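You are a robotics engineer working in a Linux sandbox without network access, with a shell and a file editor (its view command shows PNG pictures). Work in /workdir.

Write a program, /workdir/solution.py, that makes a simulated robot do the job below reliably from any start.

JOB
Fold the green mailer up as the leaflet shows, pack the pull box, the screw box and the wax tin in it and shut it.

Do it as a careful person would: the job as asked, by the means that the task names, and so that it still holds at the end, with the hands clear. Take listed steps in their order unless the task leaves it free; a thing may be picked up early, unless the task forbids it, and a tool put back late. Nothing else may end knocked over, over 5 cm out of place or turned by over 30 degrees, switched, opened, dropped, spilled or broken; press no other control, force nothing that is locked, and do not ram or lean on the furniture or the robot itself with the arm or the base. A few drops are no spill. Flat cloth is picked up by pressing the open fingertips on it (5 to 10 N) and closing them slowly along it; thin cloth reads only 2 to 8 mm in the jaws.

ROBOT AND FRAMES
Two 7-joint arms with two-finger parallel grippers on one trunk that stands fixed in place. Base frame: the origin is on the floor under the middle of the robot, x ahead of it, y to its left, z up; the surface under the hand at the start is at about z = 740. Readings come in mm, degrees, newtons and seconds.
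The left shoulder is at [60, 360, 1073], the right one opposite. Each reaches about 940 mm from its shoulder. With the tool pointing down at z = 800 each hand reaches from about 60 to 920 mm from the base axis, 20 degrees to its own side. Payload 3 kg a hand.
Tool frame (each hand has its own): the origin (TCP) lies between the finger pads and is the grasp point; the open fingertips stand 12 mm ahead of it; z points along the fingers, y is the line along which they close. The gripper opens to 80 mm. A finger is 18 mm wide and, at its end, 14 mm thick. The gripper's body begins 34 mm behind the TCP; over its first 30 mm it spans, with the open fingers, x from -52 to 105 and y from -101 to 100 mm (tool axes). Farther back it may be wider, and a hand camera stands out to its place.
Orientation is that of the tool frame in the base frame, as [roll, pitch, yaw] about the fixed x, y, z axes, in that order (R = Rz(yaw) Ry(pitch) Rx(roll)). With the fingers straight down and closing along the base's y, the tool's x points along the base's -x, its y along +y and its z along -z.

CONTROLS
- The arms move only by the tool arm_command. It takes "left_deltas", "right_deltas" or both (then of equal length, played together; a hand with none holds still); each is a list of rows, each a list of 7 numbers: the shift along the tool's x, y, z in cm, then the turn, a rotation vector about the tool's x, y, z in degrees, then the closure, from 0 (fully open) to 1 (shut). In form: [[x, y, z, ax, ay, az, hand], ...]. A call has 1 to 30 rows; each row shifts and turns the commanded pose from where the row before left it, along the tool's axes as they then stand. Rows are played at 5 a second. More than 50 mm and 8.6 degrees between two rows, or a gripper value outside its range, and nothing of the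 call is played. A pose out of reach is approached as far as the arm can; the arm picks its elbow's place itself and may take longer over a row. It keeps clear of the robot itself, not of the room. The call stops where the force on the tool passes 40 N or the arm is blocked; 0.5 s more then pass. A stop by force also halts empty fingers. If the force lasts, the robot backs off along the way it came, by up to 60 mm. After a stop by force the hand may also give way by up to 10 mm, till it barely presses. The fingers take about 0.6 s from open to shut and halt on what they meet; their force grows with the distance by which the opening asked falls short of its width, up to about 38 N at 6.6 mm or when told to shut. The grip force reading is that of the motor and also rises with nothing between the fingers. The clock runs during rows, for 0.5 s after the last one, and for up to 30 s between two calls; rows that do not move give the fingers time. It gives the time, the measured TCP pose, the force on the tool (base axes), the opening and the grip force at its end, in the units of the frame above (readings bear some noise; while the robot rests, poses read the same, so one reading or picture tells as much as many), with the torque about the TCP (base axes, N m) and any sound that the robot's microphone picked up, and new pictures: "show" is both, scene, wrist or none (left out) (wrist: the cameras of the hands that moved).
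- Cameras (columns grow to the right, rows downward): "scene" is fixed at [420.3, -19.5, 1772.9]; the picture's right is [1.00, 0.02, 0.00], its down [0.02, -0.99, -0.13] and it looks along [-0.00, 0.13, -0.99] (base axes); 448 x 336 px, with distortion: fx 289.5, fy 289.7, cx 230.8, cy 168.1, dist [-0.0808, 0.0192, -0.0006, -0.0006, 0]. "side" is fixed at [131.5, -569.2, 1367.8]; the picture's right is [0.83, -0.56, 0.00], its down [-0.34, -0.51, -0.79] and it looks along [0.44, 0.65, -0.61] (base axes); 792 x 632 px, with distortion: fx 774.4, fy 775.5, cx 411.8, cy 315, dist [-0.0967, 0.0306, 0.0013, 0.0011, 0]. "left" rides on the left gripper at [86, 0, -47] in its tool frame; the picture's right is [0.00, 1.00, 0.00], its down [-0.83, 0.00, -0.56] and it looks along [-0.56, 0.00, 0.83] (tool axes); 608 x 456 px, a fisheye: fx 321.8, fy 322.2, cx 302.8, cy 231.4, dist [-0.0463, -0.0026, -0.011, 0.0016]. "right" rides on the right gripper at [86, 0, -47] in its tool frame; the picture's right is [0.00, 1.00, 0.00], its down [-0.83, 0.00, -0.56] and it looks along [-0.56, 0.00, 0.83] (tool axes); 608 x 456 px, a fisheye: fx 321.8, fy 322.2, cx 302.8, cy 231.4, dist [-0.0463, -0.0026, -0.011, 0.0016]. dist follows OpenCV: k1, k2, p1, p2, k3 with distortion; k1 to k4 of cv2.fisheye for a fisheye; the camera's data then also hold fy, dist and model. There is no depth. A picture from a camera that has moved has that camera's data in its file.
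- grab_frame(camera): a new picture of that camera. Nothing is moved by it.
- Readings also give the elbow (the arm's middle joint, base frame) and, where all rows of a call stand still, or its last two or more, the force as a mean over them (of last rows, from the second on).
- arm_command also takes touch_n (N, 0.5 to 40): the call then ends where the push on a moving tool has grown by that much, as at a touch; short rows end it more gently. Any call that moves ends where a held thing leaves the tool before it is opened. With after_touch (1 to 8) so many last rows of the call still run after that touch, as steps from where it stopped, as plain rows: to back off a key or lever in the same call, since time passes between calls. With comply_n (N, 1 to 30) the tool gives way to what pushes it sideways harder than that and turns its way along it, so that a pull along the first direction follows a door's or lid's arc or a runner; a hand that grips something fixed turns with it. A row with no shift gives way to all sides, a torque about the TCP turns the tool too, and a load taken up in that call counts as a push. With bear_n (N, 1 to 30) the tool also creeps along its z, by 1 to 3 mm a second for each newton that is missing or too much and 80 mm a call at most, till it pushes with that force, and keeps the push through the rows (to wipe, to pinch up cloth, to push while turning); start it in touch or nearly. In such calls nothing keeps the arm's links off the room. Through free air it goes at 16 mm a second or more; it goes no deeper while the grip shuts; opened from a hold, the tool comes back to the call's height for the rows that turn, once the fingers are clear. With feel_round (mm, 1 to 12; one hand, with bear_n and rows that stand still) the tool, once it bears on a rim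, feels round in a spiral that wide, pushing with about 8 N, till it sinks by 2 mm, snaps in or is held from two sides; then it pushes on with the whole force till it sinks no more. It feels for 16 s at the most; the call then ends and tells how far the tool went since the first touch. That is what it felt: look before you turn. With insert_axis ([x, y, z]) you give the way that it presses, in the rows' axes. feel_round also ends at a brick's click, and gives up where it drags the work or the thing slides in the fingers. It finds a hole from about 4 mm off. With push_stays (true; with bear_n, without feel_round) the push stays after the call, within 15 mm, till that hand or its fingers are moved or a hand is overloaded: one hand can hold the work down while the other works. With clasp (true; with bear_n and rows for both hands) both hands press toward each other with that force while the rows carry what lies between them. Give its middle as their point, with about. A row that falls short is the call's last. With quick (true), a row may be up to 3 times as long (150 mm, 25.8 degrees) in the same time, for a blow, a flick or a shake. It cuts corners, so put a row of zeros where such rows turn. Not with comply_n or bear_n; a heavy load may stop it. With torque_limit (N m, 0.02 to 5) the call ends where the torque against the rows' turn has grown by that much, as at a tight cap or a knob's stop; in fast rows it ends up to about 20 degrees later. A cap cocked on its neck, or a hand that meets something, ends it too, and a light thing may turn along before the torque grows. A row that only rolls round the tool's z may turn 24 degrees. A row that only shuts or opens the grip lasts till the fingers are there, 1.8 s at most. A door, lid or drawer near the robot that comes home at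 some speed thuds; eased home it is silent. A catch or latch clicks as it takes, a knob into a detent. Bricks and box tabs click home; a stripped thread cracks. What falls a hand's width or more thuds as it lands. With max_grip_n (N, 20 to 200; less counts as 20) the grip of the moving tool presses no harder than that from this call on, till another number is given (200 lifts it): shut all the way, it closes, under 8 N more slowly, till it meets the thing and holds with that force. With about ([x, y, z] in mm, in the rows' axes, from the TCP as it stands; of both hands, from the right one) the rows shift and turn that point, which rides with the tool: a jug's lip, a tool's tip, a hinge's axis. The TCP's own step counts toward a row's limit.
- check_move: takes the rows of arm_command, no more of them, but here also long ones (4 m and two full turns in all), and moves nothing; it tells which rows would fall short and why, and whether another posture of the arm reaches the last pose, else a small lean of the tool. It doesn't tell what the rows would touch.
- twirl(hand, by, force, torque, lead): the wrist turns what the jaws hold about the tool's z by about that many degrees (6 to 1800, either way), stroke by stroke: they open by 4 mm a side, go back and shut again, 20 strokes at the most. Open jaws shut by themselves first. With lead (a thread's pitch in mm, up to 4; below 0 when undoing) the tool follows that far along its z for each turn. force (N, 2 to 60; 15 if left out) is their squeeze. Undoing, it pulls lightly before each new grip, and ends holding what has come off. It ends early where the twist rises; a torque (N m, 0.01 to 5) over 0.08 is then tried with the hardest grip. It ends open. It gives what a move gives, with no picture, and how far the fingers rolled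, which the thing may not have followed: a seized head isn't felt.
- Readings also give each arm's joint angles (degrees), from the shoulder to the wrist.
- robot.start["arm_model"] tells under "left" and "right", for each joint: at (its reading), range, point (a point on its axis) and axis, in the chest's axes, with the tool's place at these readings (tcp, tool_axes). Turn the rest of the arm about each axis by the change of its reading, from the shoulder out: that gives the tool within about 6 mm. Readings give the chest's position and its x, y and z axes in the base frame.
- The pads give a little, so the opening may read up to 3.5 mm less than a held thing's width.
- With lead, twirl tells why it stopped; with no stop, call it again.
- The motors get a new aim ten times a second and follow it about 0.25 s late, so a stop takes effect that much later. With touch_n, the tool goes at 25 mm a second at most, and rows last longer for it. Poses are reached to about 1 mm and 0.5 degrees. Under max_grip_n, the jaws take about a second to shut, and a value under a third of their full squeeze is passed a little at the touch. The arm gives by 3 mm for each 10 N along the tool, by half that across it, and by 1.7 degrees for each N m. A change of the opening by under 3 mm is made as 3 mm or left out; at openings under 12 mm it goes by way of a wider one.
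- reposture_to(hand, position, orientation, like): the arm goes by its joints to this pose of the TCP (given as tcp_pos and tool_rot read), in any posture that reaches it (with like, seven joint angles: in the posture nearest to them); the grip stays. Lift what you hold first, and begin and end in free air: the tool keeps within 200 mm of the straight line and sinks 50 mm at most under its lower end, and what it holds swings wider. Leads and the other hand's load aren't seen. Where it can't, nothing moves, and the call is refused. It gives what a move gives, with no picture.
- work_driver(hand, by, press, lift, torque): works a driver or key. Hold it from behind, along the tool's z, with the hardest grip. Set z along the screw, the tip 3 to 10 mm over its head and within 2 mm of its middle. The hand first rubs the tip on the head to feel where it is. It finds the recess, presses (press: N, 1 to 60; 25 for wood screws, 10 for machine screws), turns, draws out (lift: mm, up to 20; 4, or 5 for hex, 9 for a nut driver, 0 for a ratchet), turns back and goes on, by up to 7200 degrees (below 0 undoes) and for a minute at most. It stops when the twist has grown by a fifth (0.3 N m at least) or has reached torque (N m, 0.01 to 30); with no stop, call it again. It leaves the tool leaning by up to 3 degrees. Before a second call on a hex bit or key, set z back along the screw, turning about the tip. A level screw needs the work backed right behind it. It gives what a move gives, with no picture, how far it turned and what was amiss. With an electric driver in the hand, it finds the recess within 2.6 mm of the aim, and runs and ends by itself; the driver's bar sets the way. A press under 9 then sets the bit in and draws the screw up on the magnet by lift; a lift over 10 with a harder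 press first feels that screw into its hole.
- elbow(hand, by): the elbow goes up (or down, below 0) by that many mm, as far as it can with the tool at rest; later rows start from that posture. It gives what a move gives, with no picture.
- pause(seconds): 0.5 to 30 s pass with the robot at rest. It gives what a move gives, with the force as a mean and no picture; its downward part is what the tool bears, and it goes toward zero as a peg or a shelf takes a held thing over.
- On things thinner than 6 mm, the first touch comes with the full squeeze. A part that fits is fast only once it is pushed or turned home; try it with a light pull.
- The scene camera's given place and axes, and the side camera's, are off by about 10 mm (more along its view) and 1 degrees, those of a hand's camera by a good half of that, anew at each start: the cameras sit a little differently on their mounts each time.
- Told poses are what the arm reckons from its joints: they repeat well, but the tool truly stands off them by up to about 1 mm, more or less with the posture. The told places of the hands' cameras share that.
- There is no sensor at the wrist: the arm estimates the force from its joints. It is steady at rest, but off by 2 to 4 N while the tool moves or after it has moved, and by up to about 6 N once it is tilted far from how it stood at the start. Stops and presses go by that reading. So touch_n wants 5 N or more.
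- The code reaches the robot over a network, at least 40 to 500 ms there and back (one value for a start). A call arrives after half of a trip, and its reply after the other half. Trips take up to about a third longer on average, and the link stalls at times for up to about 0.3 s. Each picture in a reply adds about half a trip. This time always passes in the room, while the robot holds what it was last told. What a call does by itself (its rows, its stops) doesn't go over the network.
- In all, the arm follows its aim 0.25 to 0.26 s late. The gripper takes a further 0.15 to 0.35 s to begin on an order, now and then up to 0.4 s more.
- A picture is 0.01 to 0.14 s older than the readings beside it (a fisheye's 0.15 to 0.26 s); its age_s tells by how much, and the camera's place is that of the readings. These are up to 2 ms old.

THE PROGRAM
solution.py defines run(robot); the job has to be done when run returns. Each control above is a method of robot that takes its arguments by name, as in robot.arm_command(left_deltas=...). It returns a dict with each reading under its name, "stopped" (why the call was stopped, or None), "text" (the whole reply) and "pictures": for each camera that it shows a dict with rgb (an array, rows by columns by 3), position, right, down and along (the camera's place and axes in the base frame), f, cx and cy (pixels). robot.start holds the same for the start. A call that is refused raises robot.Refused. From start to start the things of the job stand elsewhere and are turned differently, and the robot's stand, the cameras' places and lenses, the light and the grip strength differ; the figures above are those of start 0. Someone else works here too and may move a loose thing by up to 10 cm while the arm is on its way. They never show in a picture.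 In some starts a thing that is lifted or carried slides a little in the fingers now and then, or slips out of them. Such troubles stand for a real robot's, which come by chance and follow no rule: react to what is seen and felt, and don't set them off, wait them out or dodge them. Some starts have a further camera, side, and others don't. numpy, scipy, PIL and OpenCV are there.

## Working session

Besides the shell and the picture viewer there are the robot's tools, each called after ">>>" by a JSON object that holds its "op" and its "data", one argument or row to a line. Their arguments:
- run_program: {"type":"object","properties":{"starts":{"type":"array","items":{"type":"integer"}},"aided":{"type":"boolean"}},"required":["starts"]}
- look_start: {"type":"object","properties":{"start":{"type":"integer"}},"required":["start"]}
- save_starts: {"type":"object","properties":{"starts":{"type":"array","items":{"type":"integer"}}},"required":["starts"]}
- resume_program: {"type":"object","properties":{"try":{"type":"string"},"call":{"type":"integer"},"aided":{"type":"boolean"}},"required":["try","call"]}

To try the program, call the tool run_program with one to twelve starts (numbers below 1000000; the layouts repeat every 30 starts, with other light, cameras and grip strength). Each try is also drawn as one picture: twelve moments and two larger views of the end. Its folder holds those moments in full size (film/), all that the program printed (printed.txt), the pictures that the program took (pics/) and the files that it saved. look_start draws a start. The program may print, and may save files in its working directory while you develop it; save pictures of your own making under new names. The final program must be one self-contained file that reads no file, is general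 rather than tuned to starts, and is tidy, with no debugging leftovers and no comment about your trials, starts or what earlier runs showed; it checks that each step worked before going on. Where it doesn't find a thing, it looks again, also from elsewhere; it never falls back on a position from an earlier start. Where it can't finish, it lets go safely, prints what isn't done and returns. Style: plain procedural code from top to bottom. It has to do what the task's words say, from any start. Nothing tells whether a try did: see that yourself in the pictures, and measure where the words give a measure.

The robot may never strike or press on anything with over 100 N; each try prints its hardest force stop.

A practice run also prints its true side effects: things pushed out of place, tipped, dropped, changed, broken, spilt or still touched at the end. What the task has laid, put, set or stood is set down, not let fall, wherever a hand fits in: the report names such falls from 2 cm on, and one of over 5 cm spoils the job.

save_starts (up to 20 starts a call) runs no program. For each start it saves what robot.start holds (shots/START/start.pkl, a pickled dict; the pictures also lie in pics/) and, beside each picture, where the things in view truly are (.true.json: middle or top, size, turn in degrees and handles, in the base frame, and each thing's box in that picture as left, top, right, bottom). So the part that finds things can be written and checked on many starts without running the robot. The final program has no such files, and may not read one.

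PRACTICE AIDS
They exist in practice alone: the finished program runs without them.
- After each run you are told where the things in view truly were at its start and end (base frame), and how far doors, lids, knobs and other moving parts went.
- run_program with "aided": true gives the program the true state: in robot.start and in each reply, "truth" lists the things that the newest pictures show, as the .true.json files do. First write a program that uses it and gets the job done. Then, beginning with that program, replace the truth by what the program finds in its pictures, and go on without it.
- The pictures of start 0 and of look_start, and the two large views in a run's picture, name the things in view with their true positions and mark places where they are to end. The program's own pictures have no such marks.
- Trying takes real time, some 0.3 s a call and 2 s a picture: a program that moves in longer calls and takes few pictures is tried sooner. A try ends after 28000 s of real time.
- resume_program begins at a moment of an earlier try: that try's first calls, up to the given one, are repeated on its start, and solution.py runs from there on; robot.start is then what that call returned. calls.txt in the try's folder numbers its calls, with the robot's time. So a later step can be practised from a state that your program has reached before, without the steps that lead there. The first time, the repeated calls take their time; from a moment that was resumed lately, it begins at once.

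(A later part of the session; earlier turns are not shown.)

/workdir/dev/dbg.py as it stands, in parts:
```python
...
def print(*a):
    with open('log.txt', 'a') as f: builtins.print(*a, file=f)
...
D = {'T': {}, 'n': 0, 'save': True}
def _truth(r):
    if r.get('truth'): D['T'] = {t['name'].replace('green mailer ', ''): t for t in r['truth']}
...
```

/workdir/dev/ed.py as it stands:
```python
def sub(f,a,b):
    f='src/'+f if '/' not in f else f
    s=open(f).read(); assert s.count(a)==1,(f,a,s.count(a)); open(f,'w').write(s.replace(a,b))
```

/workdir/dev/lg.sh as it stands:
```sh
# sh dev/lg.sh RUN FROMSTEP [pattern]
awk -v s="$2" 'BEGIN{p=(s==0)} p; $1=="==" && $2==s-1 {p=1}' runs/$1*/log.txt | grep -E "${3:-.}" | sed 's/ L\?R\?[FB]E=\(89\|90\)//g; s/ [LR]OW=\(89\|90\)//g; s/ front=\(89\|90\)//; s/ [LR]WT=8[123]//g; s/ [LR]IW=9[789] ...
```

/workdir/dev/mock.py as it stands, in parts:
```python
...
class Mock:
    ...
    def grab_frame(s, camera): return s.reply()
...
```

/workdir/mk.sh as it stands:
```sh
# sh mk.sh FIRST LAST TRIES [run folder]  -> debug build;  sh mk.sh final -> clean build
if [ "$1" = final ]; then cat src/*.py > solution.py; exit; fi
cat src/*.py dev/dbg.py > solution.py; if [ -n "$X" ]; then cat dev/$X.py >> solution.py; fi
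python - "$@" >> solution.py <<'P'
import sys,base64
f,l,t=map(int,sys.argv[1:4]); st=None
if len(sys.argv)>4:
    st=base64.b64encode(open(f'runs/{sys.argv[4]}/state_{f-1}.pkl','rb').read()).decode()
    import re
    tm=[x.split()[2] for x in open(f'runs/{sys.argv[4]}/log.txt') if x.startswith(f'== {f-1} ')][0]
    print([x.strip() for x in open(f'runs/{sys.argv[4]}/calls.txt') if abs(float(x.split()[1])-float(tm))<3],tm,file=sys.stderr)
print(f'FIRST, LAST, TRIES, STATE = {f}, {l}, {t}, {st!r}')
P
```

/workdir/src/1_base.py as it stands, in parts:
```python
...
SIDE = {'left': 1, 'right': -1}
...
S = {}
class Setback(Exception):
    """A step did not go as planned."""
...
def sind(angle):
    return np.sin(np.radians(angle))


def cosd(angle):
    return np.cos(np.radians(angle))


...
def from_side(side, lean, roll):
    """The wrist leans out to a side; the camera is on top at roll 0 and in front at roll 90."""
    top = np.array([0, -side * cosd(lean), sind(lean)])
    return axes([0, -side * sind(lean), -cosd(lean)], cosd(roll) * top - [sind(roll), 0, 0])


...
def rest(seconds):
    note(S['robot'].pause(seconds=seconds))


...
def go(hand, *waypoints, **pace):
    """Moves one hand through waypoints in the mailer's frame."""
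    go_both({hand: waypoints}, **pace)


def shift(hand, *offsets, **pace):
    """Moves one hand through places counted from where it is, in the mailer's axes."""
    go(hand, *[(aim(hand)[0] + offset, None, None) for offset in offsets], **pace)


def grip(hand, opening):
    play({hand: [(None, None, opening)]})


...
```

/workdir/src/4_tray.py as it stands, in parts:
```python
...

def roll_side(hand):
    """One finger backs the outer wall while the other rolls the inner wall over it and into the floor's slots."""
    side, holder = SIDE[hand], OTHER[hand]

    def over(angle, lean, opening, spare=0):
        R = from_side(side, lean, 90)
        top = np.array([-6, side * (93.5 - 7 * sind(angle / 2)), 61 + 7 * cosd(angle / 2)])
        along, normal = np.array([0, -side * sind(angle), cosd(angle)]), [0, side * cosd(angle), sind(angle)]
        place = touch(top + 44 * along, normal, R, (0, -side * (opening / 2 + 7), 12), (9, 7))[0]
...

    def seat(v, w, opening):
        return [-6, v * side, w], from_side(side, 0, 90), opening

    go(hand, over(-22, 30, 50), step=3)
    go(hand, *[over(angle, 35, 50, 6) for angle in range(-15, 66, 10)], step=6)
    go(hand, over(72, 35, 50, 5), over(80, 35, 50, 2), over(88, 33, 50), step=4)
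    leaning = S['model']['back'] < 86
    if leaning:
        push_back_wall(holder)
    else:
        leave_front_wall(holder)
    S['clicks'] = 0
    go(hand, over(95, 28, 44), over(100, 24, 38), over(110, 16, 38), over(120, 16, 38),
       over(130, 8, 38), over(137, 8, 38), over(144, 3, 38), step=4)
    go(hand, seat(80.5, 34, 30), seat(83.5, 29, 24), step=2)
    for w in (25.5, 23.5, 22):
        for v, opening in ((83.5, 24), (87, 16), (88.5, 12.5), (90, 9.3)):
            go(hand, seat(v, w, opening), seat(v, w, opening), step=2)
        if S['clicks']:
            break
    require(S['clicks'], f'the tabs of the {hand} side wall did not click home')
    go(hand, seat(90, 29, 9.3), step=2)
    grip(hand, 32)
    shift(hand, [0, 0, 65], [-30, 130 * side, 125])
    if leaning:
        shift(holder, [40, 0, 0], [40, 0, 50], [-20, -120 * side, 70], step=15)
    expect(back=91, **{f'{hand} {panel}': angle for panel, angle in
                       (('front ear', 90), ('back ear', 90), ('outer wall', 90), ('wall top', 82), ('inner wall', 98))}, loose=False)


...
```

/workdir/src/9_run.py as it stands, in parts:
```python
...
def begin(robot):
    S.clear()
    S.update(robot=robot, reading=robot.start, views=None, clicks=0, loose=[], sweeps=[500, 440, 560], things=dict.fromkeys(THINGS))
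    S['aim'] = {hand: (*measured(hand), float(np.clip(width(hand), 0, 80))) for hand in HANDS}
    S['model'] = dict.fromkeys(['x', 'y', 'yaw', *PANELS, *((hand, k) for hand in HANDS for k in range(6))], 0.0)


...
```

```bash
cd /workdir; python - <<'P'
import sys; sys.path.insert(0,'dev')
from ed import sub
s=open('src/4_tray.py').read()
i=s.index("    go(hand, seat(80.5, 34, 30), seat(83.5, 29, 24), step=2)"); j=s.index("    shift(hand, [0, 0, 65], [-30, 130 * side, 125])")
s=s[:i]+"    latch_side(hand)\n"+s[j:]
s=s.replace('''    def seat(v, w, opening):
        return [-6, v * side, w], from_side(side, 0, 90), opening

''','').replace("    S['clicks'] = 0\n","")
s=s.replace('''def roll_side(hand):''','''def latch_side(hand):
    """The fingers bring the inner wall's tabs over the floor's slots and the palm presses them in."""
    def seat(opening, w):
        return [-6, (95 - opening / 2) * SIDE[hand], w], from_side(SIDE[hand], 0, 90), opening

    S['clicks'] = 0
    go(hand, seat(30, 34), seat(24, 32), step=2)
    for opening in (9.6, 10.4, 8.8, 9.6):
        go(hand, seat(16, 32), seat(16, 32), step=2)
        go(hand, seat(opening, 32), seat(opening, 32), step=2)
        go(hand, seat(opening, 24), step=1)
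        go(hand, seat(opening, 32), step=2)
        if S['clicks']:
            return grip(hand, 32)
    raise Setback(f'the tabs of the {hand} side wall did not click home')


def roll_side(hand):''')
open('src/4_tray.py','w').write(s)
P
awk '$2>560 && $2<567' runs/046_start0/calls.txt
cat > dev/x1.py <<'P'

def run(robot):
    begin(robot); _truth(robot.start); m = D['T']['green mailer']
    S['model'].update({456: dict(x=456.2, y=-2.6, yaw=1.0), 475: dict(x=474.5, y=0, yaw=3.4), 480: dict(x=481, y=1.3, yaw=6.2)}[min((456, 475, 480), key=lambda x: abs(x - m['centre'][0]))])
    latch_side('left')
P
X=x1 sh mk.sh 2 2 1; sh dev/lg.sh 046 0 "lift_front|fork|fit|withdraw" | head -32;  grep -a "fit" runs/044_start14/log.txt | sed -n 8,12p
```

```text
263 563.4 s arm_command
264 565.8 s arm_command
265 566.3 s arm_command
  fit v101 q=1.02 (436.1,-0.0,-0.8)  | (436,0,742,-1,t0) 
  196 lift_front_edge:754 l(79.1,-44.4,25.7) w72.0 F1 r(-87.3,-61.4,24.7) w76.0 F3 (436,0,742,-1,t0) 
  198 lift_front_edge:756 l(79.5,-45.2,17.2) w72.0 F11 r(-87.1,-61.7,24.2) w76.0 F2 (437,0,742,-1,t0) 
  200 lift_front_edge:757 l(79.5,-45.2,17.1) w72.0 F11 r(-83.4,-62.7,14.9) w76.0 F2 (437,0,742,-1,t0) 
  202 lift_front_edge:759 l(82.3,-44.7,17.1) w72.0 F8 r(-72.9,-62.0,14.7) w76.9 F6 (440,0,742,0,t0) 
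  203 lift_front_edge:762 l(82.5,-44.7,17.1) w72.0 F7 r(-71.8,-62.1,13.8) w76.9 F11 (441,0,741,0,t0) 
  210 lift_front_edge:763 l(83.1,-44.7,17.4) w72.0 F8 r(-48.6,-62.2,99.6) w76.8 F6 (448,0,768,0,t27) front=6 back=27
  213 lift_front_edge:763 l(82.5,-44.9,17.3) w72.0 F8 r(-21.6,-62.0,131.1) w76.0 F2 (441,0,747,0,t5) back=5
  218 lift_front_edge:764 l(82.4,-44.9,17.3) w72.0 F8 r(-21.8,-62.0,130.8) w76.0 F2 (441,0,747,0,t5) back=5
  223 lift_front_edge:765 l(82.3,-44.9,17.3) w72.0 F7 r(-94.9,-61.8,67.4) w76.0 F3 (441,0,747,0,t5) back=5
  227 fork_front_edge:773 l(81.3,-45.1,17.0) w72.0 F9 r(-37.0,-62.3,143.7) w40.0 F2 (440,0,747,0,t6) back=6
  228 fork_front_edge:774 l(81.2,-45.1,17.0) w72.0 F9 r(-38.2,-61.4,137.3) w40.0 F3 (440,0,747,0,t6) back=6
  230 fork_front_edge:775 l(81.2,-45.1,17.0) w72.0 F9 r(-38.1,-61.6,137.3) w0.0 F3 (440,0,747,0,t6) back=6
  235 withdraw:212 l(79.5,185.7,230.6) w80.0 F2 r(-38.0,-61.7,137.3) w0.0 F3 (439,0,744,0,t2) back=6
  236 withdraw:212 r(-38.1,-61.6,137.3) w0.0 F3 (439,0,744,0,t2) back=6
  238 withdraw:212 r(-38.0,-61.6,137.3) w12.0 F3 (439,0,744,0,t2) back=6
  239 withdraw:212 r(-67.4,-61.6,178.3) w12.0 F4 (439,0,744,0,t2) back=6
  240 withdraw:217 r(-66.9,-62.1,177.6) w12.0 F2 (439,0,744,0,t2) back=6
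  241 withdraw:218 r(-66.8,-62.1,177.6) w12.0 F3 (439,0,744,0,t2) back=6
  fit v103 q=0.89 (438.3,-0.2,-0.2)  | (439,0,744,0,t2) 
  266 lift_front_edge:754 l(79.5,-44.7,24.9) w72.0 F2 r(-87.0,-62.0,23.5) w76.0 F2 (439,0,744,0,t2) back=6
  268 lift_front_edge:756 l(79.9,-44.9,17.1) w72.0 F11 r(-87.3,-61.6,23.8) w76.0 F2 (439,0,747,0,t6) back=6
  270 lift_front_edge:757 l(80.0,-44.9,17.1) w72.0 F11 r(-83.1,-61.8,15.3) w76.0 F3 (439,0,743,0,t1) 
  272 lift_front_edge:759 l(82.4,-45.1,17.3) w72.0 F8 r(-73.7,-62.3,14.6) w76.9 F7 (442,0,742,0,t1) 
  274 lift_front_edge:762 l(82.7,-44.9,17.3) w72.0 F8 r(-72.3,-62.6,13.7) w77.1 F14 (443,0,742,0,t0) front=2
  280 lift_front_edge:763 l(82.2,-44.8,17.5) w71.9 F9 r(-48.4,-62.3,98.7) w76.8 F7 (451,0,769,0,t29) front=4 back=28
  284 lift_front_edge:763 l(82.2,-44.9,17.5) w71.9 F8 r(-23.2,-61.8,130.6) w76.5 F4 (459,0,780,0,t43) front=6 back=42
  289 lift_front_edge:764 l(82.2,-44.9,17.5) w71.9 F8 r(-23.1,-61.9,130.7) w76.5 F3 (459,-1,780,0,t43) front=6 back=42
  294 lift_front_edge:765 l(81.9,-44.9,17.3) w72.0 F7 r(-95.3,-61.8,67.6) w76.0 F2 (446,-1,759,0,t18) back=18
  298 fork_front_edge:773 l(81.6,-44.9,17.4) w72.0 F9 r(-36.8,-61.5,142.7) w40.1 F2 (461,-1,784,0,t48) front=3 back=47
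  299 fork_front_edge:774 l(81.6,-45.0,17.4) w72.0 F8 r(-39.2,-62.1,136.7) w40.1 F2 (460,-1,783,0,t46) front=3 back=46
  300 fork_front_edge:775 l(81.6,-45.0,17.4) w72.0 F7 r(-39.4,-62.0,137.1) w2.6 F2 (465,-1,786,0,t52) front=4 back=52
  fit v26 q=0.72 (466.1,11.7,-0.3) lid=-15 flap=9 RFE=-24 | (466,13,741,0,t0) LFE=87 LBE=79 LOW=51 LWT=55 LIW=60 RFE=-23
  fit v27 q=0.83 (467.4,12.6,-0.7) lid=-20 flap=11 RFE=-22 | (467,13,742,0,t0) front=91 back=78 LFE=87 LBE=78 LOW=49 LWT=53 LIW=62 RFE=-23
  fit v29 q=0.00 (467.3,12.5,-0.7) lid=-20 flap=11 | (324,-159,57,9,t77) 
  fit v29 q=0.00 (466.3,12.2,-0.9) lid=-20 flap=11 | (324,-159,57,9,t77) 
  fit v31 q=0.00 (464.0,13.5,1.3) lid=-15 flap=15 | (324,-159,57,9,t77) 
```

>>> {"op": "resume_program", "data": {
  "try": "046_start0",
  "call": 263,
  "aided": true
}}

```text
start 0: the program ran to its end; ended at 575 s after 7 calls; force stops 0; side effects: none; picture: runs/047_start0/film.png
truly, at the start (base frame, mm): green mailer middle [371.0, 56.0, 741.0], turned -104.0 degrees; pull box middle [474.0, 386.0, 753.0], turned -145.0 degrees; green mailer inside top [375.0, 56.0, 743.0], turned -104.0 degrees; screw box middle [386.0, -200.0, 748.0], turned -69.0 degrees; wax tin middle [499.0, -234.0, 749.0], turned -90.0 degrees; green mailer left inner wall middle [416.0, 239.0, 741.0], turned to 0.0 degrees (shut 90.0, open 0.0); green mailer left back ear middle [481.0, 148.0, 741.0], turned to 0.0 degrees (shut 90.0, open 0.0); green mailer left wall top middle [408.0, 208.0, 741.0], turned to 0.0 degrees (shut 90.0, open 0.0); green mailer left outer wall middle [400.0, 176.0, 741.0], turned to -0.0 degrees (shut 90.0, open 0.0); green mailer left lid wing middle [562.0, 116.0, 741.0], turned to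 0.0 degrees (shut 90.0, open 0.0); green mailer left front ear middle [316.0, 188.0, 741.0], turned to -0.0 degrees (shut 90.0, open 0.0); green mailer back wall middle [455.0, 36.0, 741.0], turned to -0.0 degrees (shut 90.0, open 0.0); green mailer lid middle [537.0, 16.0, 741.0], turned to -0.0 degrees (shut 90.0, open 0.0); green mailer right lid wing middle [513.0, -85.0, 741.0], turned to 0.0 degrees (shut 90.0, open 0.0); green mailer front wall middle [288.0, 77.0, 741.0], turned to 0.0 degrees (shut 90.0, open 0.0); green mailer tuck flap middle [615.0, -3.0, 741.0], turned to -0.0 degrees (shut 90.0, open 0.0)
truly, at the end (base frame, mm): green mailer middle [454.0, -3.0, 741.0], turned -89.0 degrees; pull box middle [479.0, 440.0, 753.0], turned 180.0 degrees; green mailer inside top [458.0, -3.0, 743.0], turned -89.0 degrees; screw box middle [622.0, -440.0, 748.0], turned -90.0 degrees; wax tin middle [500.0, -440.0, 749.0], turned -88.0 degrees; green mailer left inner wall middle [452.0, 83.0, 773.0], turned to 98.1 degrees (shut 90.0, open 0.0); green mailer left outer wall middle [452.0, 90.0, 771.0], turned to 89.6 degrees (shut 90.0, open 0.0); green mailer left front ear middle [421.0, 86.0, 770.0], turned to 89.5 degrees (shut 90.0, open 0.0); green mailer left wall top middle [452.0, 87.0, 801.0], turned to 81.2 degrees (shut 90.0, open 0.0); green mailer left back ear middle [483.0, 88.0, 769.0], turned to 89.5 degrees (shut 90.0, open 0.0); green mailer tuck flap middle [502.0, -2.0, 936.0], turned to 1.5 degrees (shut 90.0, open 0.0); green mailer left lid wing middle [504.0, 102.0, 856.0], turned to 0.2 degrees (shut 90.0, open 0.0); green mailer front wall middle [397.0, -4.0, 771.0], turned to 89.8 degrees (shut 90.0, open 0.0); green mailer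 back wall middle [510.0, -2.0, 771.0], turned to 91.2 degrees (shut 90.0, open 0.0); green mailer lid middle [507.0, -2.0, 855.0], turned to 1.5 degrees (shut 90.0, open 0.0); green mailer right lid wing middle [509.0, -106.0, 856.0], turned to 0.1 degrees (shut 90.0, open 0.0)
truly, parts that move: green mailer left inner wall turns from 90 (shut) to 0 (open) degrees: 0 at the start, 0 to 102 on the way, 98.1 at the end; green mailer left back ear turns from 90 (shut) to 0 (open) degrees: 0 at the start, 0 to 135.3 on the way, 89.5 at the end; green mailer left wall top turns from 90 (shut) to 0 (open) degrees: 0 at the start, 0 to 98.2 on the way, 81.2 at the end; green mailer left outer wall turns from 90 (shut) to 0 (open) degrees: -0 at the start, -2.1 to 90.5 on the way, 89.6 at the end; green mailer left lid wing turns from 90 (shut) to 0 (open) degrees: 0 at the start, 0 to 0.2 on the way, 0.2 at the end; green mailer left front ear turns from 90 (shut) to 0 (open) degrees: -0 at the start, -43.3 to 145.6 on the way, 89.5 at the end; green mailer back wall turns from 90 (shut) to 0 (open) degrees: -0 at the start, -0 to 137.5 on the way, 91.2 at the end; green mailer lid turns from 90 (shut) to 0 (open) degrees: -0 at the start, -0 to 8.2 on the way, 1.5 at the end
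```

>>> {"op": "resume_program", "data": {
  "try": "044_start14",
  "call": 241,
  "aided": true
}}

```text
start 14: the program crashed; ended at 573 s after 17 calls; force stops 0; side effects: mailer flap is still touched; mailer left side is still touched; mailer left inner is still touched; picture: runs/048_start14/film.png
truly, at the start (base frame, mm): green mailer middle [614.0, -21.0, 741.0], turned -53.0 degrees; pull box middle [714.0, 364.0, 753.0], turned -85.0 degrees; green mailer inside top [617.0, -19.0, 743.0], turned -53.0 degrees; screw box middle [625.0, -254.0, 748.0], turned -103.0 degrees; wax tin middle [741.0, -304.0, 749.0], turned -94.0 degrees; green mailer right front ear middle [615.0, -164.0, 741.0], turned to -0.0 degrees (shut 90.0, open 0.0); green mailer right inner wall middle [727.0, -171.0, 741.0], turned to 0.0 degrees (shut 90.0, open 0.0); green mailer right wall top middle [708.0, -146.0, 741.0], turned to 0.0 degrees (shut 90.0, open 0.0); green mailer right outer wall middle [688.0, -119.0, 741.0], turned to -0.0 degrees (shut 90.0, open 0.0); green mailer left inner wall middle [500.0, 129.0, 741.0], turned to 0.0 degrees (shut 90.0, open 0.0); green mailer left wall top middle [520.0, 103.0, 741.0], turned to 0.0 degrees (shut 90.0, open 0.0); green mailer left back ear middle [612.0, 121.0, 741.0], turned to 0.0 degrees (shut 90.0, open 0.0); green mailer left outer wall middle [540.0, 77.0, 741.0], turned to -0.0 degrees (shut 90.0, open 0.0); green mailer front wall middle [545.0, -73.0, 741.0], turned to 0.0 degrees (shut 90.0, open 0.0); green mailer left lid wing middle [688.0, 165.0, 741.0], turned to 0.0 degrees (shut 90.0, open 0.0); green mailer right back ear middle [751.0, -62.0, 741.0], turned to 0.0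 degrees (shut 90.0, open 0.0)
truly, at the end (base frame, mm): green mailer middle [473.0, 1.0, 742.0], turned -87.0 degrees; pull box middle [679.0, 440.0, 753.0], turned -1.0 degrees; green mailer inside top [477.0, 1.0, 744.0], turned -87.0 degrees; screw box middle [562.0, -440.0, 748.0], turned -90.0 degrees; wax tin middle [681.0, -440.0, 749.0], turned -94.0 degrees; green mailer left outer wall middle [468.0, 94.0, 772.0], turned to 89.8 degrees (shut 90.0, open 0.0); green mailer left inner wall middle [468.0, 86.0, 775.0], turned to 108.2 degrees (shut 90.0, open 0.0); green mailer left front ear middle [437.0, 89.0, 771.0], turned to 89.5 degrees (shut 90.0, open 0.0); green mailer left wall top middle [468.0, 90.0, 803.0], turned to 69.6 degrees (shut 90.0, open 0.0); green mailer left back ear middle [499.0, 92.0, 770.0], turned to 89.5 degrees (shut 90.0, open 0.0); green mailer tuck flap middle [522.0, 3.0, 937.0], turned to 1.5 degrees (shut 90.0, open 0.0); green mailer front wall middle [417.0, -3.0, 772.0], turned to 89.8 degrees (shut 90.0, open 0.0); green mailer left lid wing middle [520.0, 107.0, 857.0], turned to 0.2 degrees (shut 90.0, open 0.0); green mailer back wall middle [529.0, 4.0, 772.0], turned to 91.0 degrees (shut 90.0, open 0.0); green mailer lid middle [526.0, 3.0, 856.0], turned to 1.7 degrees (shut 90.0, open 0.0); green mailer right lid wing middle [532.0, -100.0, 856.0], turned to 0.1 degrees (shut 90.0, open 0.0)
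truly, parts that move: green mailer right front ear turns from 90 (shut) to 0 (open) degrees: -0 at the start, -43.5 to 0.1 on the way, -22.7 at the end; green mailer right inner wall turns from 90 (shut) to 0 (open) degrees: 0 at the start, 0 to 0 on the way, -0 at the end; green mailer right wall top turns from 90 (shut) to 0 (open) degrees: 0 at the start, 0 to 0 on the way, -0 at the end; green mailer right outer wall turns from 90 (shut) to 0 (open) degrees: -0 at the start, -1.8 to 2.9 on the way, 0.4 at the end; green mailer left inner wall turns from 90 (shut) to 0 (open) degrees: 0 at the start, -0.9 to 110.2 on the way, 108.2 at the end; green mailer left wall top turns from 90 (shut) to 0 (open) degrees: 0 at the start, -0.9 to 98.1 on the way, 69.6 at the end; green mailer left back ear turns from 90 (shut) to 0 (open) degrees: 0 at the start, 0 to 133 on the way, 89.5 at the end; green mailer left outer wall turns from 90 (shut) to 0 (open) degrees: -0 at the start, -1.9 to 90.5 on the way, 89.8 at the end
Traceback (most recent call last):
  File "solution.py", line 1289, in run
    latch_side('left')
    ~~~~~~~~~~^^^^^^^^
  File "solution.py", line 951, in latch_side
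    raise Setback(f'the tabs of the {hand} side wall did not click home')
<run_path>.Setback: the tabs of the left side wall did not click home
```

```bash
cd /workdir; sh dev/lg.sh 047 0 | sed 's/ r([^)]*) w[0-9.]* F[0-9]*//'; sh dev/lg.sh 048 0 | sed 's/ r([^)]*) w[0-9.]* F[0-9]*//'
```

```text
  565 latch_side:943 l(-5.9,81.7,34.4) w22.6 F8 (455,-5,741,1,t0) back=91 lid=2 LWT=97 LIW=63
  567 latch_side:945 l(-5.8,86.2,35.3) w17.4 F8 (455,-3,741,1,t0) back=91 lid=2 LWT=79 LIW=89
  TEXT 568.6 stopped in row 3 (left hand): the held thing left the tool; the commanded pose is now the measured one
  569 latch_side:946 l(-6.4,90.3,34.2) w12.4 F3 (455,-2,741,1,t0) back=91 lid=2 LWT=77 LIW=102
  570 latch_side:946 l(-5.7,90.1,32.0) w9.5 F3 (455,-3,742,1,t0) back=91 lid=2 LWT=80 LIW=101
  TEXT 572.5 heard: click, click
  572 latch_side:947 l(-4.8,89.6,28.1) w9.5 F10 (455,-3,741,1,t0) back=91 lid=2
  574 latch_side:948 l(-5.7,90.0,31.9) w9.5 F1 (454,-3,744,1,t1) back=91 lid=2
  575 latch_side:950 l(-5.8,90.0,32.0) w31.5 F0 (454,-3,741,1,t0) back=91
  549 latch_side:943 l(-6.2,82.8,32.1) w24.2 F4 (474,-1,741,3,t0) back=91 lid=2 LWT=98 LIW=62
  551 latch_side:945 l(-5.8,86.8,32.4) w19.6 F6 (474,1,741,3,t0) back=91 lid=2 LIW=83
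  552 latch_side:946 l(-5.6,89.7,33.1) w13.7 F8 (474,1,741,3,t0) back=91 lid=2 LWT=72 LIW=102
  554 latch_side:947 l(-5.1,89.9,29.7) w12.3 F19 (474,1,741,3,t0) back=91 lid=2 LWT=70 LIW=106
  556 latch_side:948 l(-5.7,90.6,30.9) w12.3 F4 (473,2,742,3,t0) back=91 lid=2 LWT=70 LIW=106
  557 latch_side:945 l(-5.6,87.1,31.4) w16.2 F3 (474,0,741,3,t0) back=91 lid=2 LWT=70 LIW=106
  558 latch_side:946 l(-5.0,89.6,31.7) w12.0 F3 (475,0,742,3,t0) back=91 lid=2 LWT=70 LIW=107
  560 latch_side:947 l(-5.0,89.4,29.7) w12.1 F18 (475,0,741,3,t0) back=91 lid=2 LWT=70 LIW=107
  562 latch_side:948 l(-5.8,90.1,31.0) w12.0 F2 (474,1,742,3,t0) back=91 lid=2 LWT=70 LIW=107
  563 latch_side:945 l(-6.4,86.9,31.1) w16.0 F2 (474,0,741,3,t0) back=91 lid=2 LWT=70 LIW=107
  564 latch_side:946 l(-5.0,90.8,31.6) w10.0 F4 (474,1,742,3,t0) back=91 lid=2 LWT=69 LIW=110
  566 latch_side:947 l(-4.8,90.6,29.6) w10.1 F19 (474,1,741,3,t0) back=91 lid=2 LWT=69 LIW=110
  567 latch_side:948 l(-5.7,90.5,30.9) w10.0 F2 (473,0,742,3,t0) back=91 lid=2 LWT=69 LIW=110
  569 latch_side:945 l(-5.9,86.4,31.1) w16.0 F3 (473,-1,741,3,t0) back=91 LWT=69 LIW=110
  570 latch_side:946 l(-6.2,90.3,31.1) w9.2 F2 (473,0,742,3,t0) back=91 LWT=70 LIW=110
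  572 latch_side:947 l(-5.9,90.2,29.6) w10.9 F18 (473,0,741,3,t0) back=91 LWT=70 LIW=108
  573 latch_side:948 l(-6.0,90.5,30.7) w10.8 F2 (473,1,742,3,t0) back=91 lid=2 LWT=70 LIW=108
```

```bash
cd /workdir; cat > dev/x1.py <<'P'

def fine(tag, pic=False):
    T = D['T']; a, b, c = (T[f'left {n}']['now'] for n in ('outer wall', 'wall top', 'inner wall'))
    print('     ', tag, a, b, c, 'tab v %.2f w %.2f' % (93.5 + 59.5 * cosd(a) + 7 * cosd(a + b) + 59 * cosd(a + b + c), 61 + 7 * sind(a + b) + 59.3 * sind(a + b + c)), S['reading']['left_force'], S['reading']['left_grip_force'])
    if pic: cv2.imwrite(f'j_{tag}.png', S['robot'].grab_frame(camera='right')['pictures']['right']['rgb'][..., ::-1])
def run(robot):
    begin(robot); _truth(robot.start); m = D['T']['green mailer']
    S['model'].update({456: dict(x=456.2, y=-2.6, yaw=1.0), 475: dict(x=474.5, y=0, yaw=3.4), 480: dict(x=481, y=1.3, yaw=6.2)}[min((456, 475, 480), key=lambda x: abs(x - m['centre'][0]))])
    hand = 'left'
    def seat(opening, w):
        return [-6, (95 - opening / 2) * SIDE[hand], w], from_side(SIDE[hand], 0, 90), opening
    go(hand, seat(30, 34), seat(24, 32), step=2); fine('24')
    for o in (20, 16, 12.5, 9.4):
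        go(hand, seat(o, 32), seat(o, 32), step=2); fine(o)
    rest(2); fine('rest')
    go('right', ([-10, -75, 240], None, None), ([-20, -40, 120], None, None)); fine('off', True)
    for o in (6.3, 0, 14):
        go(hand, seat(max(o, 10), 32)[:2] + (o,), step=2); rest(1); fine(o, True)
P
X=x1 sh mk.sh 2 2 1
```

```text
(no output)
```

>>> {"op": "resume_program", "data": {
  "try": "044_start14",
  "call": 241,
  "aided": true
}}

```text
start 14: the program crashed; ended at 560 s after 8 calls; force stops 1, the hardest at 40 N; side effects: mailer left side is still touched; mailer left inner is still touched; mailer flap is still touched; picture: runs/049_start14/film.png
truly, at the start (base frame, mm): green mailer middle [614.0, -21.0, 741.0], turned -53.0 degrees; pull box middle [714.0, 364.0, 753.0], turned -85.0 degrees; green mailer inside top [617.0, -19.0, 743.0], turned -53.0 degrees; screw box middle [625.0, -254.0, 748.0], turned -103.0 degrees; wax tin middle [741.0, -304.0, 749.0], turned -94.0 degrees; green mailer right front ear middle [615.0, -164.0, 741.0], turned to -0.0 degrees (shut 90.0, open 0.0); green mailer right inner wall middle [727.0, -171.0, 741.0], turned to 0.0 degrees (shut 90.0, open 0.0); green mailer right wall top middle [708.0, -146.0, 741.0], turned to 0.0 degrees (shut 90.0, open 0.0); green mailer right outer wall middle [688.0, -119.0, 741.0], turned to -0.0 degrees (shut 90.0, open 0.0); green mailer left inner wall middle [500.0, 129.0, 741.0], turned to 0.0 degrees (shut 90.0, open 0.0); green mailer left wall top middle [520.0, 103.0, 741.0], turned to 0.0 degrees (shut 90.0, open 0.0); green mailer left back ear middle [612.0, 121.0, 741.0], turned to 0.0 degrees (shut 90.0, open 0.0); green mailer left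 outer wall middle [540.0, 77.0, 741.0], turned to -0.0 degrees (shut 90.0, open 0.0); green mailer front wall middle [545.0, -73.0, 741.0], turned to 0.0 degrees (shut 90.0, open 0.0); green mailer left lid wing middle [688.0, 165.0, 741.0], turned to 0.0 degrees (shut 90.0, open 0.0); green mailer right back ear middle [751.0, -62.0, 741.0], turned to 0.0 degrees (shut 90.0, open 0.0)
truly, at the end (base frame, mm): green mailer middle [473.0, 0.0, 742.0], turned -87.0 degrees; pull box middle [679.0, 440.0, 753.0], turned -1.0 degrees; green mailer inside top [477.0, 0.0, 743.0], turned -87.0 degrees; screw box middle [562.0, -440.0, 748.0], turned -90.0 degrees; wax tin middle [681.0, -440.0, 749.0], turned -94.0 degrees; green mailer left outer wall middle [468.0, 93.0, 771.0], turned to 89.7 degrees (shut 90.0, open 0.0); green mailer left inner wall middle [468.0, 86.0, 773.0], turned to 99.7 degrees (shut 90.0, open 0.0); green mailer left front ear middle [437.0, 88.0, 770.0], turned to 89.5 degrees (shut 90.0, open 0.0); green mailer left wall top middle [468.0, 89.0, 801.0], turned to 80.6 degrees (shut 90.0, open 0.0); green mailer left back ear middle [499.0, 91.0, 770.0], turned to 89.5 degrees (shut 90.0, open 0.0); green mailer tuck flap middle [525.0, 2.0, 936.0], turned to 1.1 degrees (shut 90.0, open 0.0); green mailer front wall middle [417.0, -4.0, 771.0], turned to 89.8 degrees (shut 90.0, open 0.0); green mailer left lid wing middle [522.0, 106.0, 856.0], turned to 0.2 degrees (shut 90.0, open 0.0); green mailer right lid wing middle [533.0, -101.0, 856.0], turned to 0.1 degrees (shut 90.0, open 0.0); green mailer back wall middle [529.0, 2.0, 771.0], turned to 90.8 degrees (shut 90.0, open 0.0); green mailer lid middle [527.0, 2.0, 856.0], turned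 to 0.8 degrees (shut 90.0, open 0.0)
truly, parts that move: green mailer right front ear turns from 90 (shut) to 0 (open) degrees: -0 at the start, -0 to -0 on the way, -0 at the end; green mailer right inner wall turns from 90 (shut) to 0 (open) degrees: 0 at the start, 0 to 0 on the way, 0 at the end; green mailer right wall top turns from 90 (shut) to 0 (open) degrees: 0 at the start, 0 to 0 on the way, 0 at the end; green mailer right outer wall turns from 90 (shut) to 0 (open) degrees: -0 at the start, -0 to -0 on the way, -0 at the end; green mailer left inner wall turns from 90 (shut) to 0 (open) degrees: 0 at the start, 0 to 100.9 on the way, 99.7 at the end; green mailer left wall top turns from 90 (shut) to 0 (open) degrees: 0 at the start, 0 to 98 on the way, 80.6 at the end; green mailer left back ear turns from 90 (shut) to 0 (open) degrees: 0 at the start, 0 to 89.5 on the way, 89.5 at the end; green mailer left outer wall turns from 90 (shut) to 0 (open) degrees: -0 at the start, -0 to 89.7 on the way, 89.7 at the end
Traceback (most recent call last):
  File "solution.py", line 1300, in run
    go('right', ([-10, -75, 240], None, None), ([-20, -40, 120], None, None)); fine('off', True)
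    ~~^^^^^^^^^^^^^^^^^^^^^^^^^^^^^^^^^^^^^^^^^^^^^^^^^^^^^^^^^^^^^^^^^^^^^^^
  File "solution.py", line 168, in go
    go_both({hand: waypoints}, **pace)
    ~~~~~~~^^^^^^^^^^^^^^^^^^^^^^^^^^^
  File "solution.py", line 163, in go_both
    play({hand: [to_base(waypoint) for waypoint in path] for hand, path in paths.items()}, **pace)
    ~~~~^^^^^^^^^^^^^^^^^^^^^^^^^^^^^^^^^^^^^^^^^^^^^^^^^^^^^^^^^^^^^^^^^^^^^^^^^^^^^^^^^^^^^^^^^^
  File "solution.py", line 136, in play
    require('held thing left' in stop and all(S['aim'][hand][2] for hand in HANDS if hand in stop), stop)
    ~~~~~~~^^^^^^^^^^^^^^^^^^^^^^^^^^^^^^^^^^^^^^^^^^^^^^^^^^^^^^^^^^^^^^^^^^^^^^^^^^^^^^^^^^^^^^^^^^^^^^
  File "solution.py", line 32, in require
    raise Setback(problem)
<run_path>.Setback: stopped in row 6 (right hand): the force on the tool passed its limit at 40 N (the readings are from after the stop); the commanded pose is now the measured one
```

```bash
cd /workdir; sh dev/lg.sh 049 0 | sed 's/ r([^)]*) w[0-9.]* F[0-9]*//'; python -c "
import cv2,glob,numpy as np
f=['runs/049_start14/j_%s.png'%t for t in ('off','0')]
cv2.imwrite('view/j.png',np.hstack([cv2.resize(np.clip(cv2.imread(x)*1.7,0,255).astype('uint8')[40:340,150:450],None,fx=2.2,fy=2.2,interpolation=cv2.INTER_CUBIC) for x in f]))"
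```

```text
  548 run:1296 l(-5.6,82.4,33.1) w23.9 F5 (475,-1,741,3,t0) back=91 lid=2 LWT=98 LIW=62
      24 89.1 98.0 62.2 tab v 66.63 w 4.66 [1.0, -2.1, 3.9] 2.2
  550 run:1298 l(-6.0,85.1,32.4) w23.1 F6 (474,1,741,3,t0) back=91 lid=2 LWT=96 LIW=65
      20 89.0 96.2 64.9 tab v 67.48 w 4.61 [3.1, -1.6, 4.7] 9.2
  551 run:1298 l(-5.6,86.9,33.0) w21.3 F7 (474,2,741,3,t0) back=91 lid=2 LWT=90 LIW=73
      16 89.3 90.2 72.8 tab v 69.29 w 4.57 [1.5, -1.6, 6.3] 17.0
  552 run:1298 l(-5.3,87.6,33.3) w17.9 F8 (474,1,741,3,t0) back=91 lid=2 LWT=80 LIW=87
      12.5 89.5 80.1 87.3 tab v 73.76 w 4.51 [1.7, -2.9, 7.4] 18.1
  TEXT 553.4 stopped in row 2 (left hand): the held thing left the tool; the commanded pose is now the measured one
  553 run:1298 l(-5.8,89.6,32.7) w12.3 F3 (474,0,741,3,t0) back=91 lid=2 LWT=78 LIW=101
  554 run:1298 l(-6.0,90.6,32.5) w9.5 F3 (474,0,742,3,t0) back=91 lid=2 LWT=80 LIW=101
      9.4 89.7 79.7 100.7 tab v 87.03 w 2.99 [2.3, -0.5, 1.0] 2.5
  557 run:1299 l(-6.1,90.6,32.5) w9.5 F3 (474,0,741,3,t0) back=91 lid=2 LWT=80 LIW=101
      rest 89.7 79.7 100.6 tab v 86.93 w 2.99 [2.5, -0.1, 1.1] 2.8
  TEXT 560.2 heard: click, click stopped in row 6 (right hand): the force on the tool passed its limit at 40 N (the readings are from after the stop); the commanded pose is now the measured one
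  560 run:1300 l(-6.5,89.8,31.9) w9.6 F2 (473,-1,742,3,t0) back=91 LIW=100[ WARN:0@0.007] global loadsave.cpp:275 findDecoder imread_('runs/049_start14/j_off.png'): can't open/read file: check file path/integrity
Traceback (most recent call last):
  File "<string>", line 4, in <module>
    cv2.imwrite('view/j.png',np.hstack([cv2.resize(np.clip(cv2.imread(x)*1.7,0,255).astype('uint8')[40:340,150:450],None,fx=2.2,fy=2.2,interpolation=cv2.INTER_CUBIC) for x in f]))
                                                           ~~~~~~~~~~~~~^~~~
TypeError: unsupported operand type(s) for *: 'NoneType' and 'float'
```

View /workdir/view/j.png

```text
The path /workdir/view/j.png does not exist. Please provide a valid path.
```

```bash
cd /workdir; python - <<'P'
s=open('dev/x1.py').read()
i=s.index("    go(hand, seat(30, 34)")
open('dev/x1.py','w').write(s[:i]+'''    go(hand, seat(30, 34), seat(24, 32), step=2); fine('24')
    for o, w in ((20, 30), (16, 30), (16, 26), (16, 23), (16, 20.5), (12.5, 20.5), (9.4, 20.5), (6, 20.5), (0, 20.5)):
        go(hand, (seat(max(o, 10), w)[0], None, o), (None, None, None), step=1.5); fine((o, w))
''')
open('dev/x2.py','w').write(s[:i]+'''    go(hand, seat(30, 34), seat(24, 32), step=2); fine('24')
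    for o, w in ((16, 32), (9.6, 32), (0, 32), (14, 32), (9.5, 32), (9.5, 26), (9.5, 22), (9.5, 19.5), (6, 19.5), (0, 19.5)):
        go(hand, (seat(max(o, 10), w)[0], None, o), (None, None, None), step=2); fine((o, w), o == 14)
''')
P
X=x1 sh mk.sh 2 2 1
```

```text
(no output)
```

>>> {"op": "resume_program", "data": {
  "try": "044_start14",
  "call": 241,
  "aided": true
}}

```text
start 14: the program ran to its end; ended at 559 s after 10 calls; force stops 0; side effects: mailer flap is still touched; mailer left side is still touched; mailer left inner is still touched; mailer left roll is still touched; picture: runs/050_start14/film.png
truly, at the start (base frame, mm): green mailer middle [614.0, -21.0, 741.0], turned -53.0 degrees; pull box middle [714.0, 364.0, 753.0], turned -85.0 degrees; green mailer inside top [617.0, -19.0, 743.0], turned -53.0 degrees; screw box middle [625.0, -254.0, 748.0], turned -103.0 degrees; wax tin middle [741.0, -304.0, 749.0], turned -94.0 degrees; green mailer right front ear middle [615.0, -164.0, 741.0], turned to -0.0 degrees (shut 90.0, open 0.0); green mailer right inner wall middle [727.0, -171.0, 741.0], turned to 0.0 degrees (shut 90.0, open 0.0); green mailer right wall top middle [708.0, -146.0, 741.0], turned to 0.0 degrees (shut 90.0, open 0.0); green mailer right outer wall middle [688.0, -119.0, 741.0], turned to -0.0 degrees (shut 90.0, open 0.0); green mailer left inner wall middle [500.0, 129.0, 741.0], turned to 0.0 degrees (shut 90.0, open 0.0); green mailer left wall top middle [520.0, 103.0, 741.0], turned to 0.0 degrees (shut 90.0, open 0.0); green mailer left back ear middle [612.0, 121.0, 741.0], turned to 0.0 degrees (shut 90.0, open 0.0); green mailer left outer wall middle [540.0, 77.0, 741.0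], turned to -0.0 degrees (shut 90.0, open 0.0); green mailer front wall middle [545.0, -73.0, 741.0], turned to 0.0 degrees (shut 90.0, open 0.0); green mailer left lid wing middle [688.0, 165.0, 741.0], turned to 0.0 degrees (shut 90.0, open 0.0); green mailer right back ear middle [751.0, -62.0, 741.0], turned to 0.0 degrees (shut 90.0, open 0.0)
truly, at the end (base frame, mm): green mailer middle [475.0, 1.0, 741.0], turned -87.0 degrees; pull box middle [679.0, 440.0, 753.0], turned -1.0 degrees; green mailer inside top [479.0, 1.0, 743.0], turned -87.0 degrees; screw box middle [562.0, -440.0, 748.0], turned -90.0 degrees; wax tin middle [681.0, -440.0, 749.0], turned -94.0 degrees; green mailer left inner wall middle [470.0, 82.0, 773.0], turned to 87.0 degrees (shut 90.0, open 0.0); green mailer left outer wall middle [470.0, 94.0, 771.0], turned to 88.9 degrees (shut 90.0, open 0.0); green mailer left front ear middle [438.0, 89.0, 770.0], turned to 89.4 degrees (shut 90.0, open 0.0); green mailer left wall top middle [470.0, 91.0, 801.0], turned to 80.9 degrees (shut 90.0, open 0.0); green mailer left back ear middle [501.0, 92.0, 769.0], turned to 89.5 degrees (shut 90.0, open 0.0); green mailer tuck flap middle [522.0, 3.0, 936.0], turned to 1.5 degrees (shut 90.0, open 0.0); green mailer front wall middle [418.0, -2.0, 771.0], turned to 89.8 degrees (shut 90.0, open 0.0); green mailer back wall middle [531.0, 4.0, 771.0], turned to 91.2 degrees (shut 90.0, open 0.0); green mailer left lid wing middle [521.0, 107.0, 856.0], turned to 0.2 degrees (shut 90.0, open 0.0); green mailer lid middle [527.0, 4.0, 855.0], turned to 1.9 degrees (shut 90.0, open 0.0); green mailer right lid wing middle [533.0, -100.0, 856.0], turned to 0.1 degrees (shut 90.0, open 0.0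)
truly, parts that move: green mailer right front ear turns from 90 (shut) to 0 (open) degrees: -0 at the start, -0 to -0 on the way, -0 at the end; green mailer right inner wall turns from 90 (shut) to 0 (open) degrees: 0 at the start, 0 to 0 on the way, 0 at the end; green mailer right wall top turns from 90 (shut) to 0 (open) degrees: 0 at the start, 0 to 0 on the way, 0 at the end; green mailer right outer wall turns from 90 (shut) to 0 (open) degrees: -0 at the start, -0 to -0 on the way, -0 at the end; green mailer left inner wall turns from 90 (shut) to 0 (open) degrees: 0 at the start, 0 to 87 on the way, 87 at the end; green mailer left wall top turns from 90 (shut) to 0 (open) degrees: 0 at the start, 0 to 98 on the way, 80.9 at the end; green mailer left back ear turns from 90 (shut) to 0 (open) degrees: 0 at the start, 0 to 89.5 on the way, 89.5 at the end; green mailer left outer wall turns from 90 (shut) to 0 (open) degrees: -0 at the start, -0 to 89.5 on the way, 88.9 at the end
```

```bash
cd /workdir; sh dev/lg.sh 050 0 | sed 's/ r([^)]*) w.*//'; X=x2 sh mk.sh 2 2 1
```

```text
  548 run:1296 l(-5.6,82.4,33.1) w23.9 F5
      24 89.1 98.0 62.2 tab v 66.63 w 4.66 [1.0, -2.1, 3.9] 2.2
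  550 run:1298 l(-5.5,83.2,32.4) w23.3 F8
      (20, 30) 89.0 97.4 63.2 tab v 67.02 w 4.64 [1.4, -3.9, 7.0] 9.8
  551 run:1298 l(-5.2,85.8,32.8) w21.2 F10
      (16, 30) 89.0 90.6 72.7 tab v 69.60 w 4.56 [2.7, -4.3, 8.2] 16.0
  552 run:1298 l(-5.1,85.8,32.8) w21.1 F19
      (16, 26) 89.1 89.6 73.9 tab v 69.79 w 4.57 [-0.4, -2.5, 18.7] 15.5
  553 run:1298 l(-5.0,85.6,32.3) w21.1 F26
      (16, 23) 89.3 88.8 74.7 tab v 69.78 w 4.58 [-2.4, -1.5, 26.0] 15.3
  554 run:1298 l(-4.3,85.3,28.6) w20.5 F23
      (16, 20.5) 89.5 83.3 82.5 tab v 72.10 w 4.52 [0.6, -0.1, 22.6] 13.9
  556 run:1298 l(-4.3,86.4,28.4) w19.2 F23
      (12.5, 20.5) 88.9 81.7 85.7 tab v 73.76 w 4.53 [2.0, -3.3, 22.3] 23.4
  557 run:1298 l(-4.3,86.5,28.4) w19.0 F22
      (9.4, 20.5) 88.9 81.4 86.1 tab v 73.87 w 4.54 [-0.7, -6.2, 21.5] 22.7
  558 run:1298 l(-4.3,86.6,28.4) w18.9 F22
      (6, 20.5) 88.9 81.2 86.6 tab v 74.17 w 4.49 [-0.7, -5.9, 21.4] 22.8
  559 run:1298 l(-4.3,86.7,28.4) w18.9 F22
      (0, 20.5) 88.9 80.9 87.0 tab v 74.28 w 4.51 [0.2, -5.8, 21.5] 22.1
```

>>> {"op": "resume_program", "data": {
  "try": "044_start14",
  "call": 241,
  "aided": true
}}

```text
start 14: the program ran to its end; ended at 561 s after 12 calls; force stops 0; side effects: mailer flap is still touched; mailer left side is still touched; mailer left inner is still touched; mailer left roll is still touched; picture: runs/051_start14/film.png
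truly, at the start (base frame, mm): green mailer middle [614.0, -21.0, 741.0], turned -53.0 degrees; pull box middle [714.0, 364.0, 753.0], turned -85.0 degrees; green mailer inside top [617.0, -19.0, 743.0], turned -53.0 degrees; screw box middle [625.0, -254.0, 748.0], turned -103.0 degrees; wax tin middle [741.0, -304.0, 749.0], turned -94.0 degrees; green mailer right front ear middle [615.0, -164.0, 741.0], turned to -0.0 degrees (shut 90.0, open 0.0); green mailer right inner wall middle [727.0, -171.0, 741.0], turned to 0.0 degrees (shut 90.0, open 0.0); green mailer right wall top middle [708.0, -146.0, 741.0], turned to 0.0 degrees (shut 90.0, open 0.0); green mailer right outer wall middle [688.0, -119.0, 741.0], turned to -0.0 degrees (shut 90.0, open 0.0); green mailer left inner wall middle [500.0, 129.0, 741.0], turned to 0.0 degrees (shut 90.0, open 0.0); green mailer left wall top middle [520.0, 103.0, 741.0], turned to 0.0 degrees (shut 90.0, open 0.0); green mailer left back ear middle [612.0, 121.0, 741.0], turned to 0.0 degrees (shut 90.0, open 0.0); green mailer left outer wall middle [540.0, 77.0, 741.0], turned to -0.0 degrees (shut 90.0, open 0.0); green mailer front wall middle [545.0, -73.0, 741.0], turned to 0.0 degrees (shut 90.0, open 0.0); green mailer left lid wing middle [688.0, 165.0, 741.0], turned to 0.0 degrees (shut 90.0, open 0.0); green mailer right back ear middle [751.0, -62.0, 741.0], turned to 0.0 degrees (shut 90.0, open 0.0)
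truly, at the end (base frame, mm): green mailer middle [475.0, 0.0, 741.0], turned -87.0 degrees; pull box middle [679.0, 440.0, 753.0], turned -1.0 degrees; green mailer inside top [479.0, 0.0, 743.0], turned -87.0 degrees; screw box middle [562.0, -440.0, 748.0], turned -90.0 degrees; wax tin middle [681.0, -440.0, 749.0], turned -94.0 degrees; green mailer left outer wall middle [470.0, 94.0, 771.0], turned to 89.8 degrees (shut 90.0, open 0.0); green mailer left inner wall middle [470.0, 86.0, 774.0], turned to 107.5 degrees (shut 90.0, open 0.0); green mailer left front ear middle [438.0, 88.0, 770.0], turned to 89.5 degrees (shut 90.0, open 0.0); green mailer left wall top middle [470.0, 90.0, 802.0], turned to 69.9 degrees (shut 90.0, open 0.0); green mailer left back ear middle [501.0, 92.0, 769.0], turned to 89.5 degrees (shut 90.0, open 0.0); green mailer tuck flap middle [522.0, 3.0, 936.0], turned to 1.5 degrees (shut 90.0, open 0.0); green mailer front wall middle [419.0, -3.0, 771.0], turned to 89.8 degrees (shut 90.0, open 0.0); green mailer left lid wing middle [521.0, 107.0, 856.0], turned to 0.2 degrees (shut 90.0, open 0.0); green mailer back wall middle [531.0, 3.0, 771.0], turned to 91.3 degrees (shut 90.0, open 0.0); green mailer lid middle [527.0, 3.0, 855.0], turned to 2.0 degrees (shut 90.0, open 0.0); green mailer right lid wing middle [533.0, -100.0, 856.0], turned to 0.1 degrees (shut 90.0, open 0.0)
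truly, parts that move: green mailer right front ear turns from 90 (shut) to 0 (open) degrees: -0 at the start, -0 to -0 on the way, -0 at the end; green mailer right inner wall turns from 90 (shut) to 0 (open) degrees: 0 at the start, 0 to 0 on the way, 0 at the end; green mailer right wall top turns from 90 (shut) to 0 (open) degrees: 0 at the start, 0 to 0 on the way, 0 at the end; green mailer right outer wall turns from 90 (shut) to 0 (open) degrees: -0 at the start, -0 to -0 on the way, -0 at the end; green mailer left inner wall turns from 90 (shut) to 0 (open) degrees: 0 at the start, 0 to 110.6 on the way, 107.5 at the end; green mailer left wall top turns from 90 (shut) to 0 (open) degrees: 0 at the start, 0 to 98 on the way, 69.9 at the end; green mailer left back ear turns from 90 (shut) to 0 (open) degrees: 0 at the start, 0 to 89.6 on the way, 89.5 at the end; green mailer left outer wall turns from 90 (shut) to 0 (open) degrees: -0 at the start, -0 to 90 on the way, 89.8 at the end
```

```bash
cd /workdir; sh dev/lg.sh 051 0 | sed 's/ r([^)]*) w.*//'; ls runs/051*/j_*
```

```text
  548 run:1296 l(-5.6,82.4,33.1) w23.9 F5
      24 89.1 98.0 62.2 tab v 66.63 w 4.66 [1.0, -2.1, 3.9] 2.2
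  550 run:1298 l(-5.0,86.5,33.1) w20.2 F9
      (16, 32) 89.1 86.8 77.9 tab v 70.99 w 4.56 [1.2, -2.0, 8.3] 14.1
  551 run:1298 l(-5.6,89.9,33.9) w13.5 F8
      (9.6, 32) 90.0 70.9 102.3 tab v 79.90 w 4.41 [2.0, -2.7, 7.2] 14.0
  552 run:1298 l(-5.5,90.4,33.5) w9.1 F9
      (0, 32) 90.0 69.4 110.6 tab v 86.95 w 4.16 [-1.4, -1.2, 8.4] 27.0
  553 run:1298 l(-5.6,88.0,31.7) w15.6 F2
      (14, 32) 89.3 73.9 98.0 tab v 78.50 w 4.42 [0.6, 0.1, 2.2] 4.2
  555 run:1298 l(-5.1,90.0,31.6) w12.0 F4
      (9.5, 32) 89.9 69.3 106.6 tab v 82.74 w 4.35 [1.1, 0.0, 4.1] 7.5
  556 run:1298 l(-5.0,89.9,29.8) w11.3 F17
      (9.5, 26) 89.8 69.7 107.5 tab v 84.06 w 4.23 [-1.7, 2.1, 16.4] 5.7
  557 run:1298 l(-4.8,89.7,29.6) w11.4 F25
      (9.5, 22) 89.8 69.7 107.4 tab v 83.96 w 4.24 [-2.1, 4.3, 24.7] 6.2
  558 run:1298 l(-4.5,89.7,29.5) w11.4 F33
      (9.5, 19.5) 89.8 69.9 107.3 tab v 84.05 w 4.21 [-3.7, 4.1, 32.2] 6.0
  560 run:1298 l(-4.5,89.7,29.5) w11.1 F31
      (6, 19.5) 89.8 69.9 107.4 tab v 84.16 w 4.20 [-3.8, 4.2, 30.9] 16.5
  561 run:1298 l(-4.3,89.6,29.4) w11.1 F32
      (0, 19.5) 89.8 69.9 107.5 tab v 84.26 w 4.20 [-2.0, 3.7, 31.5] 16.7
runs/051_start14/j_(14, 32).png
```

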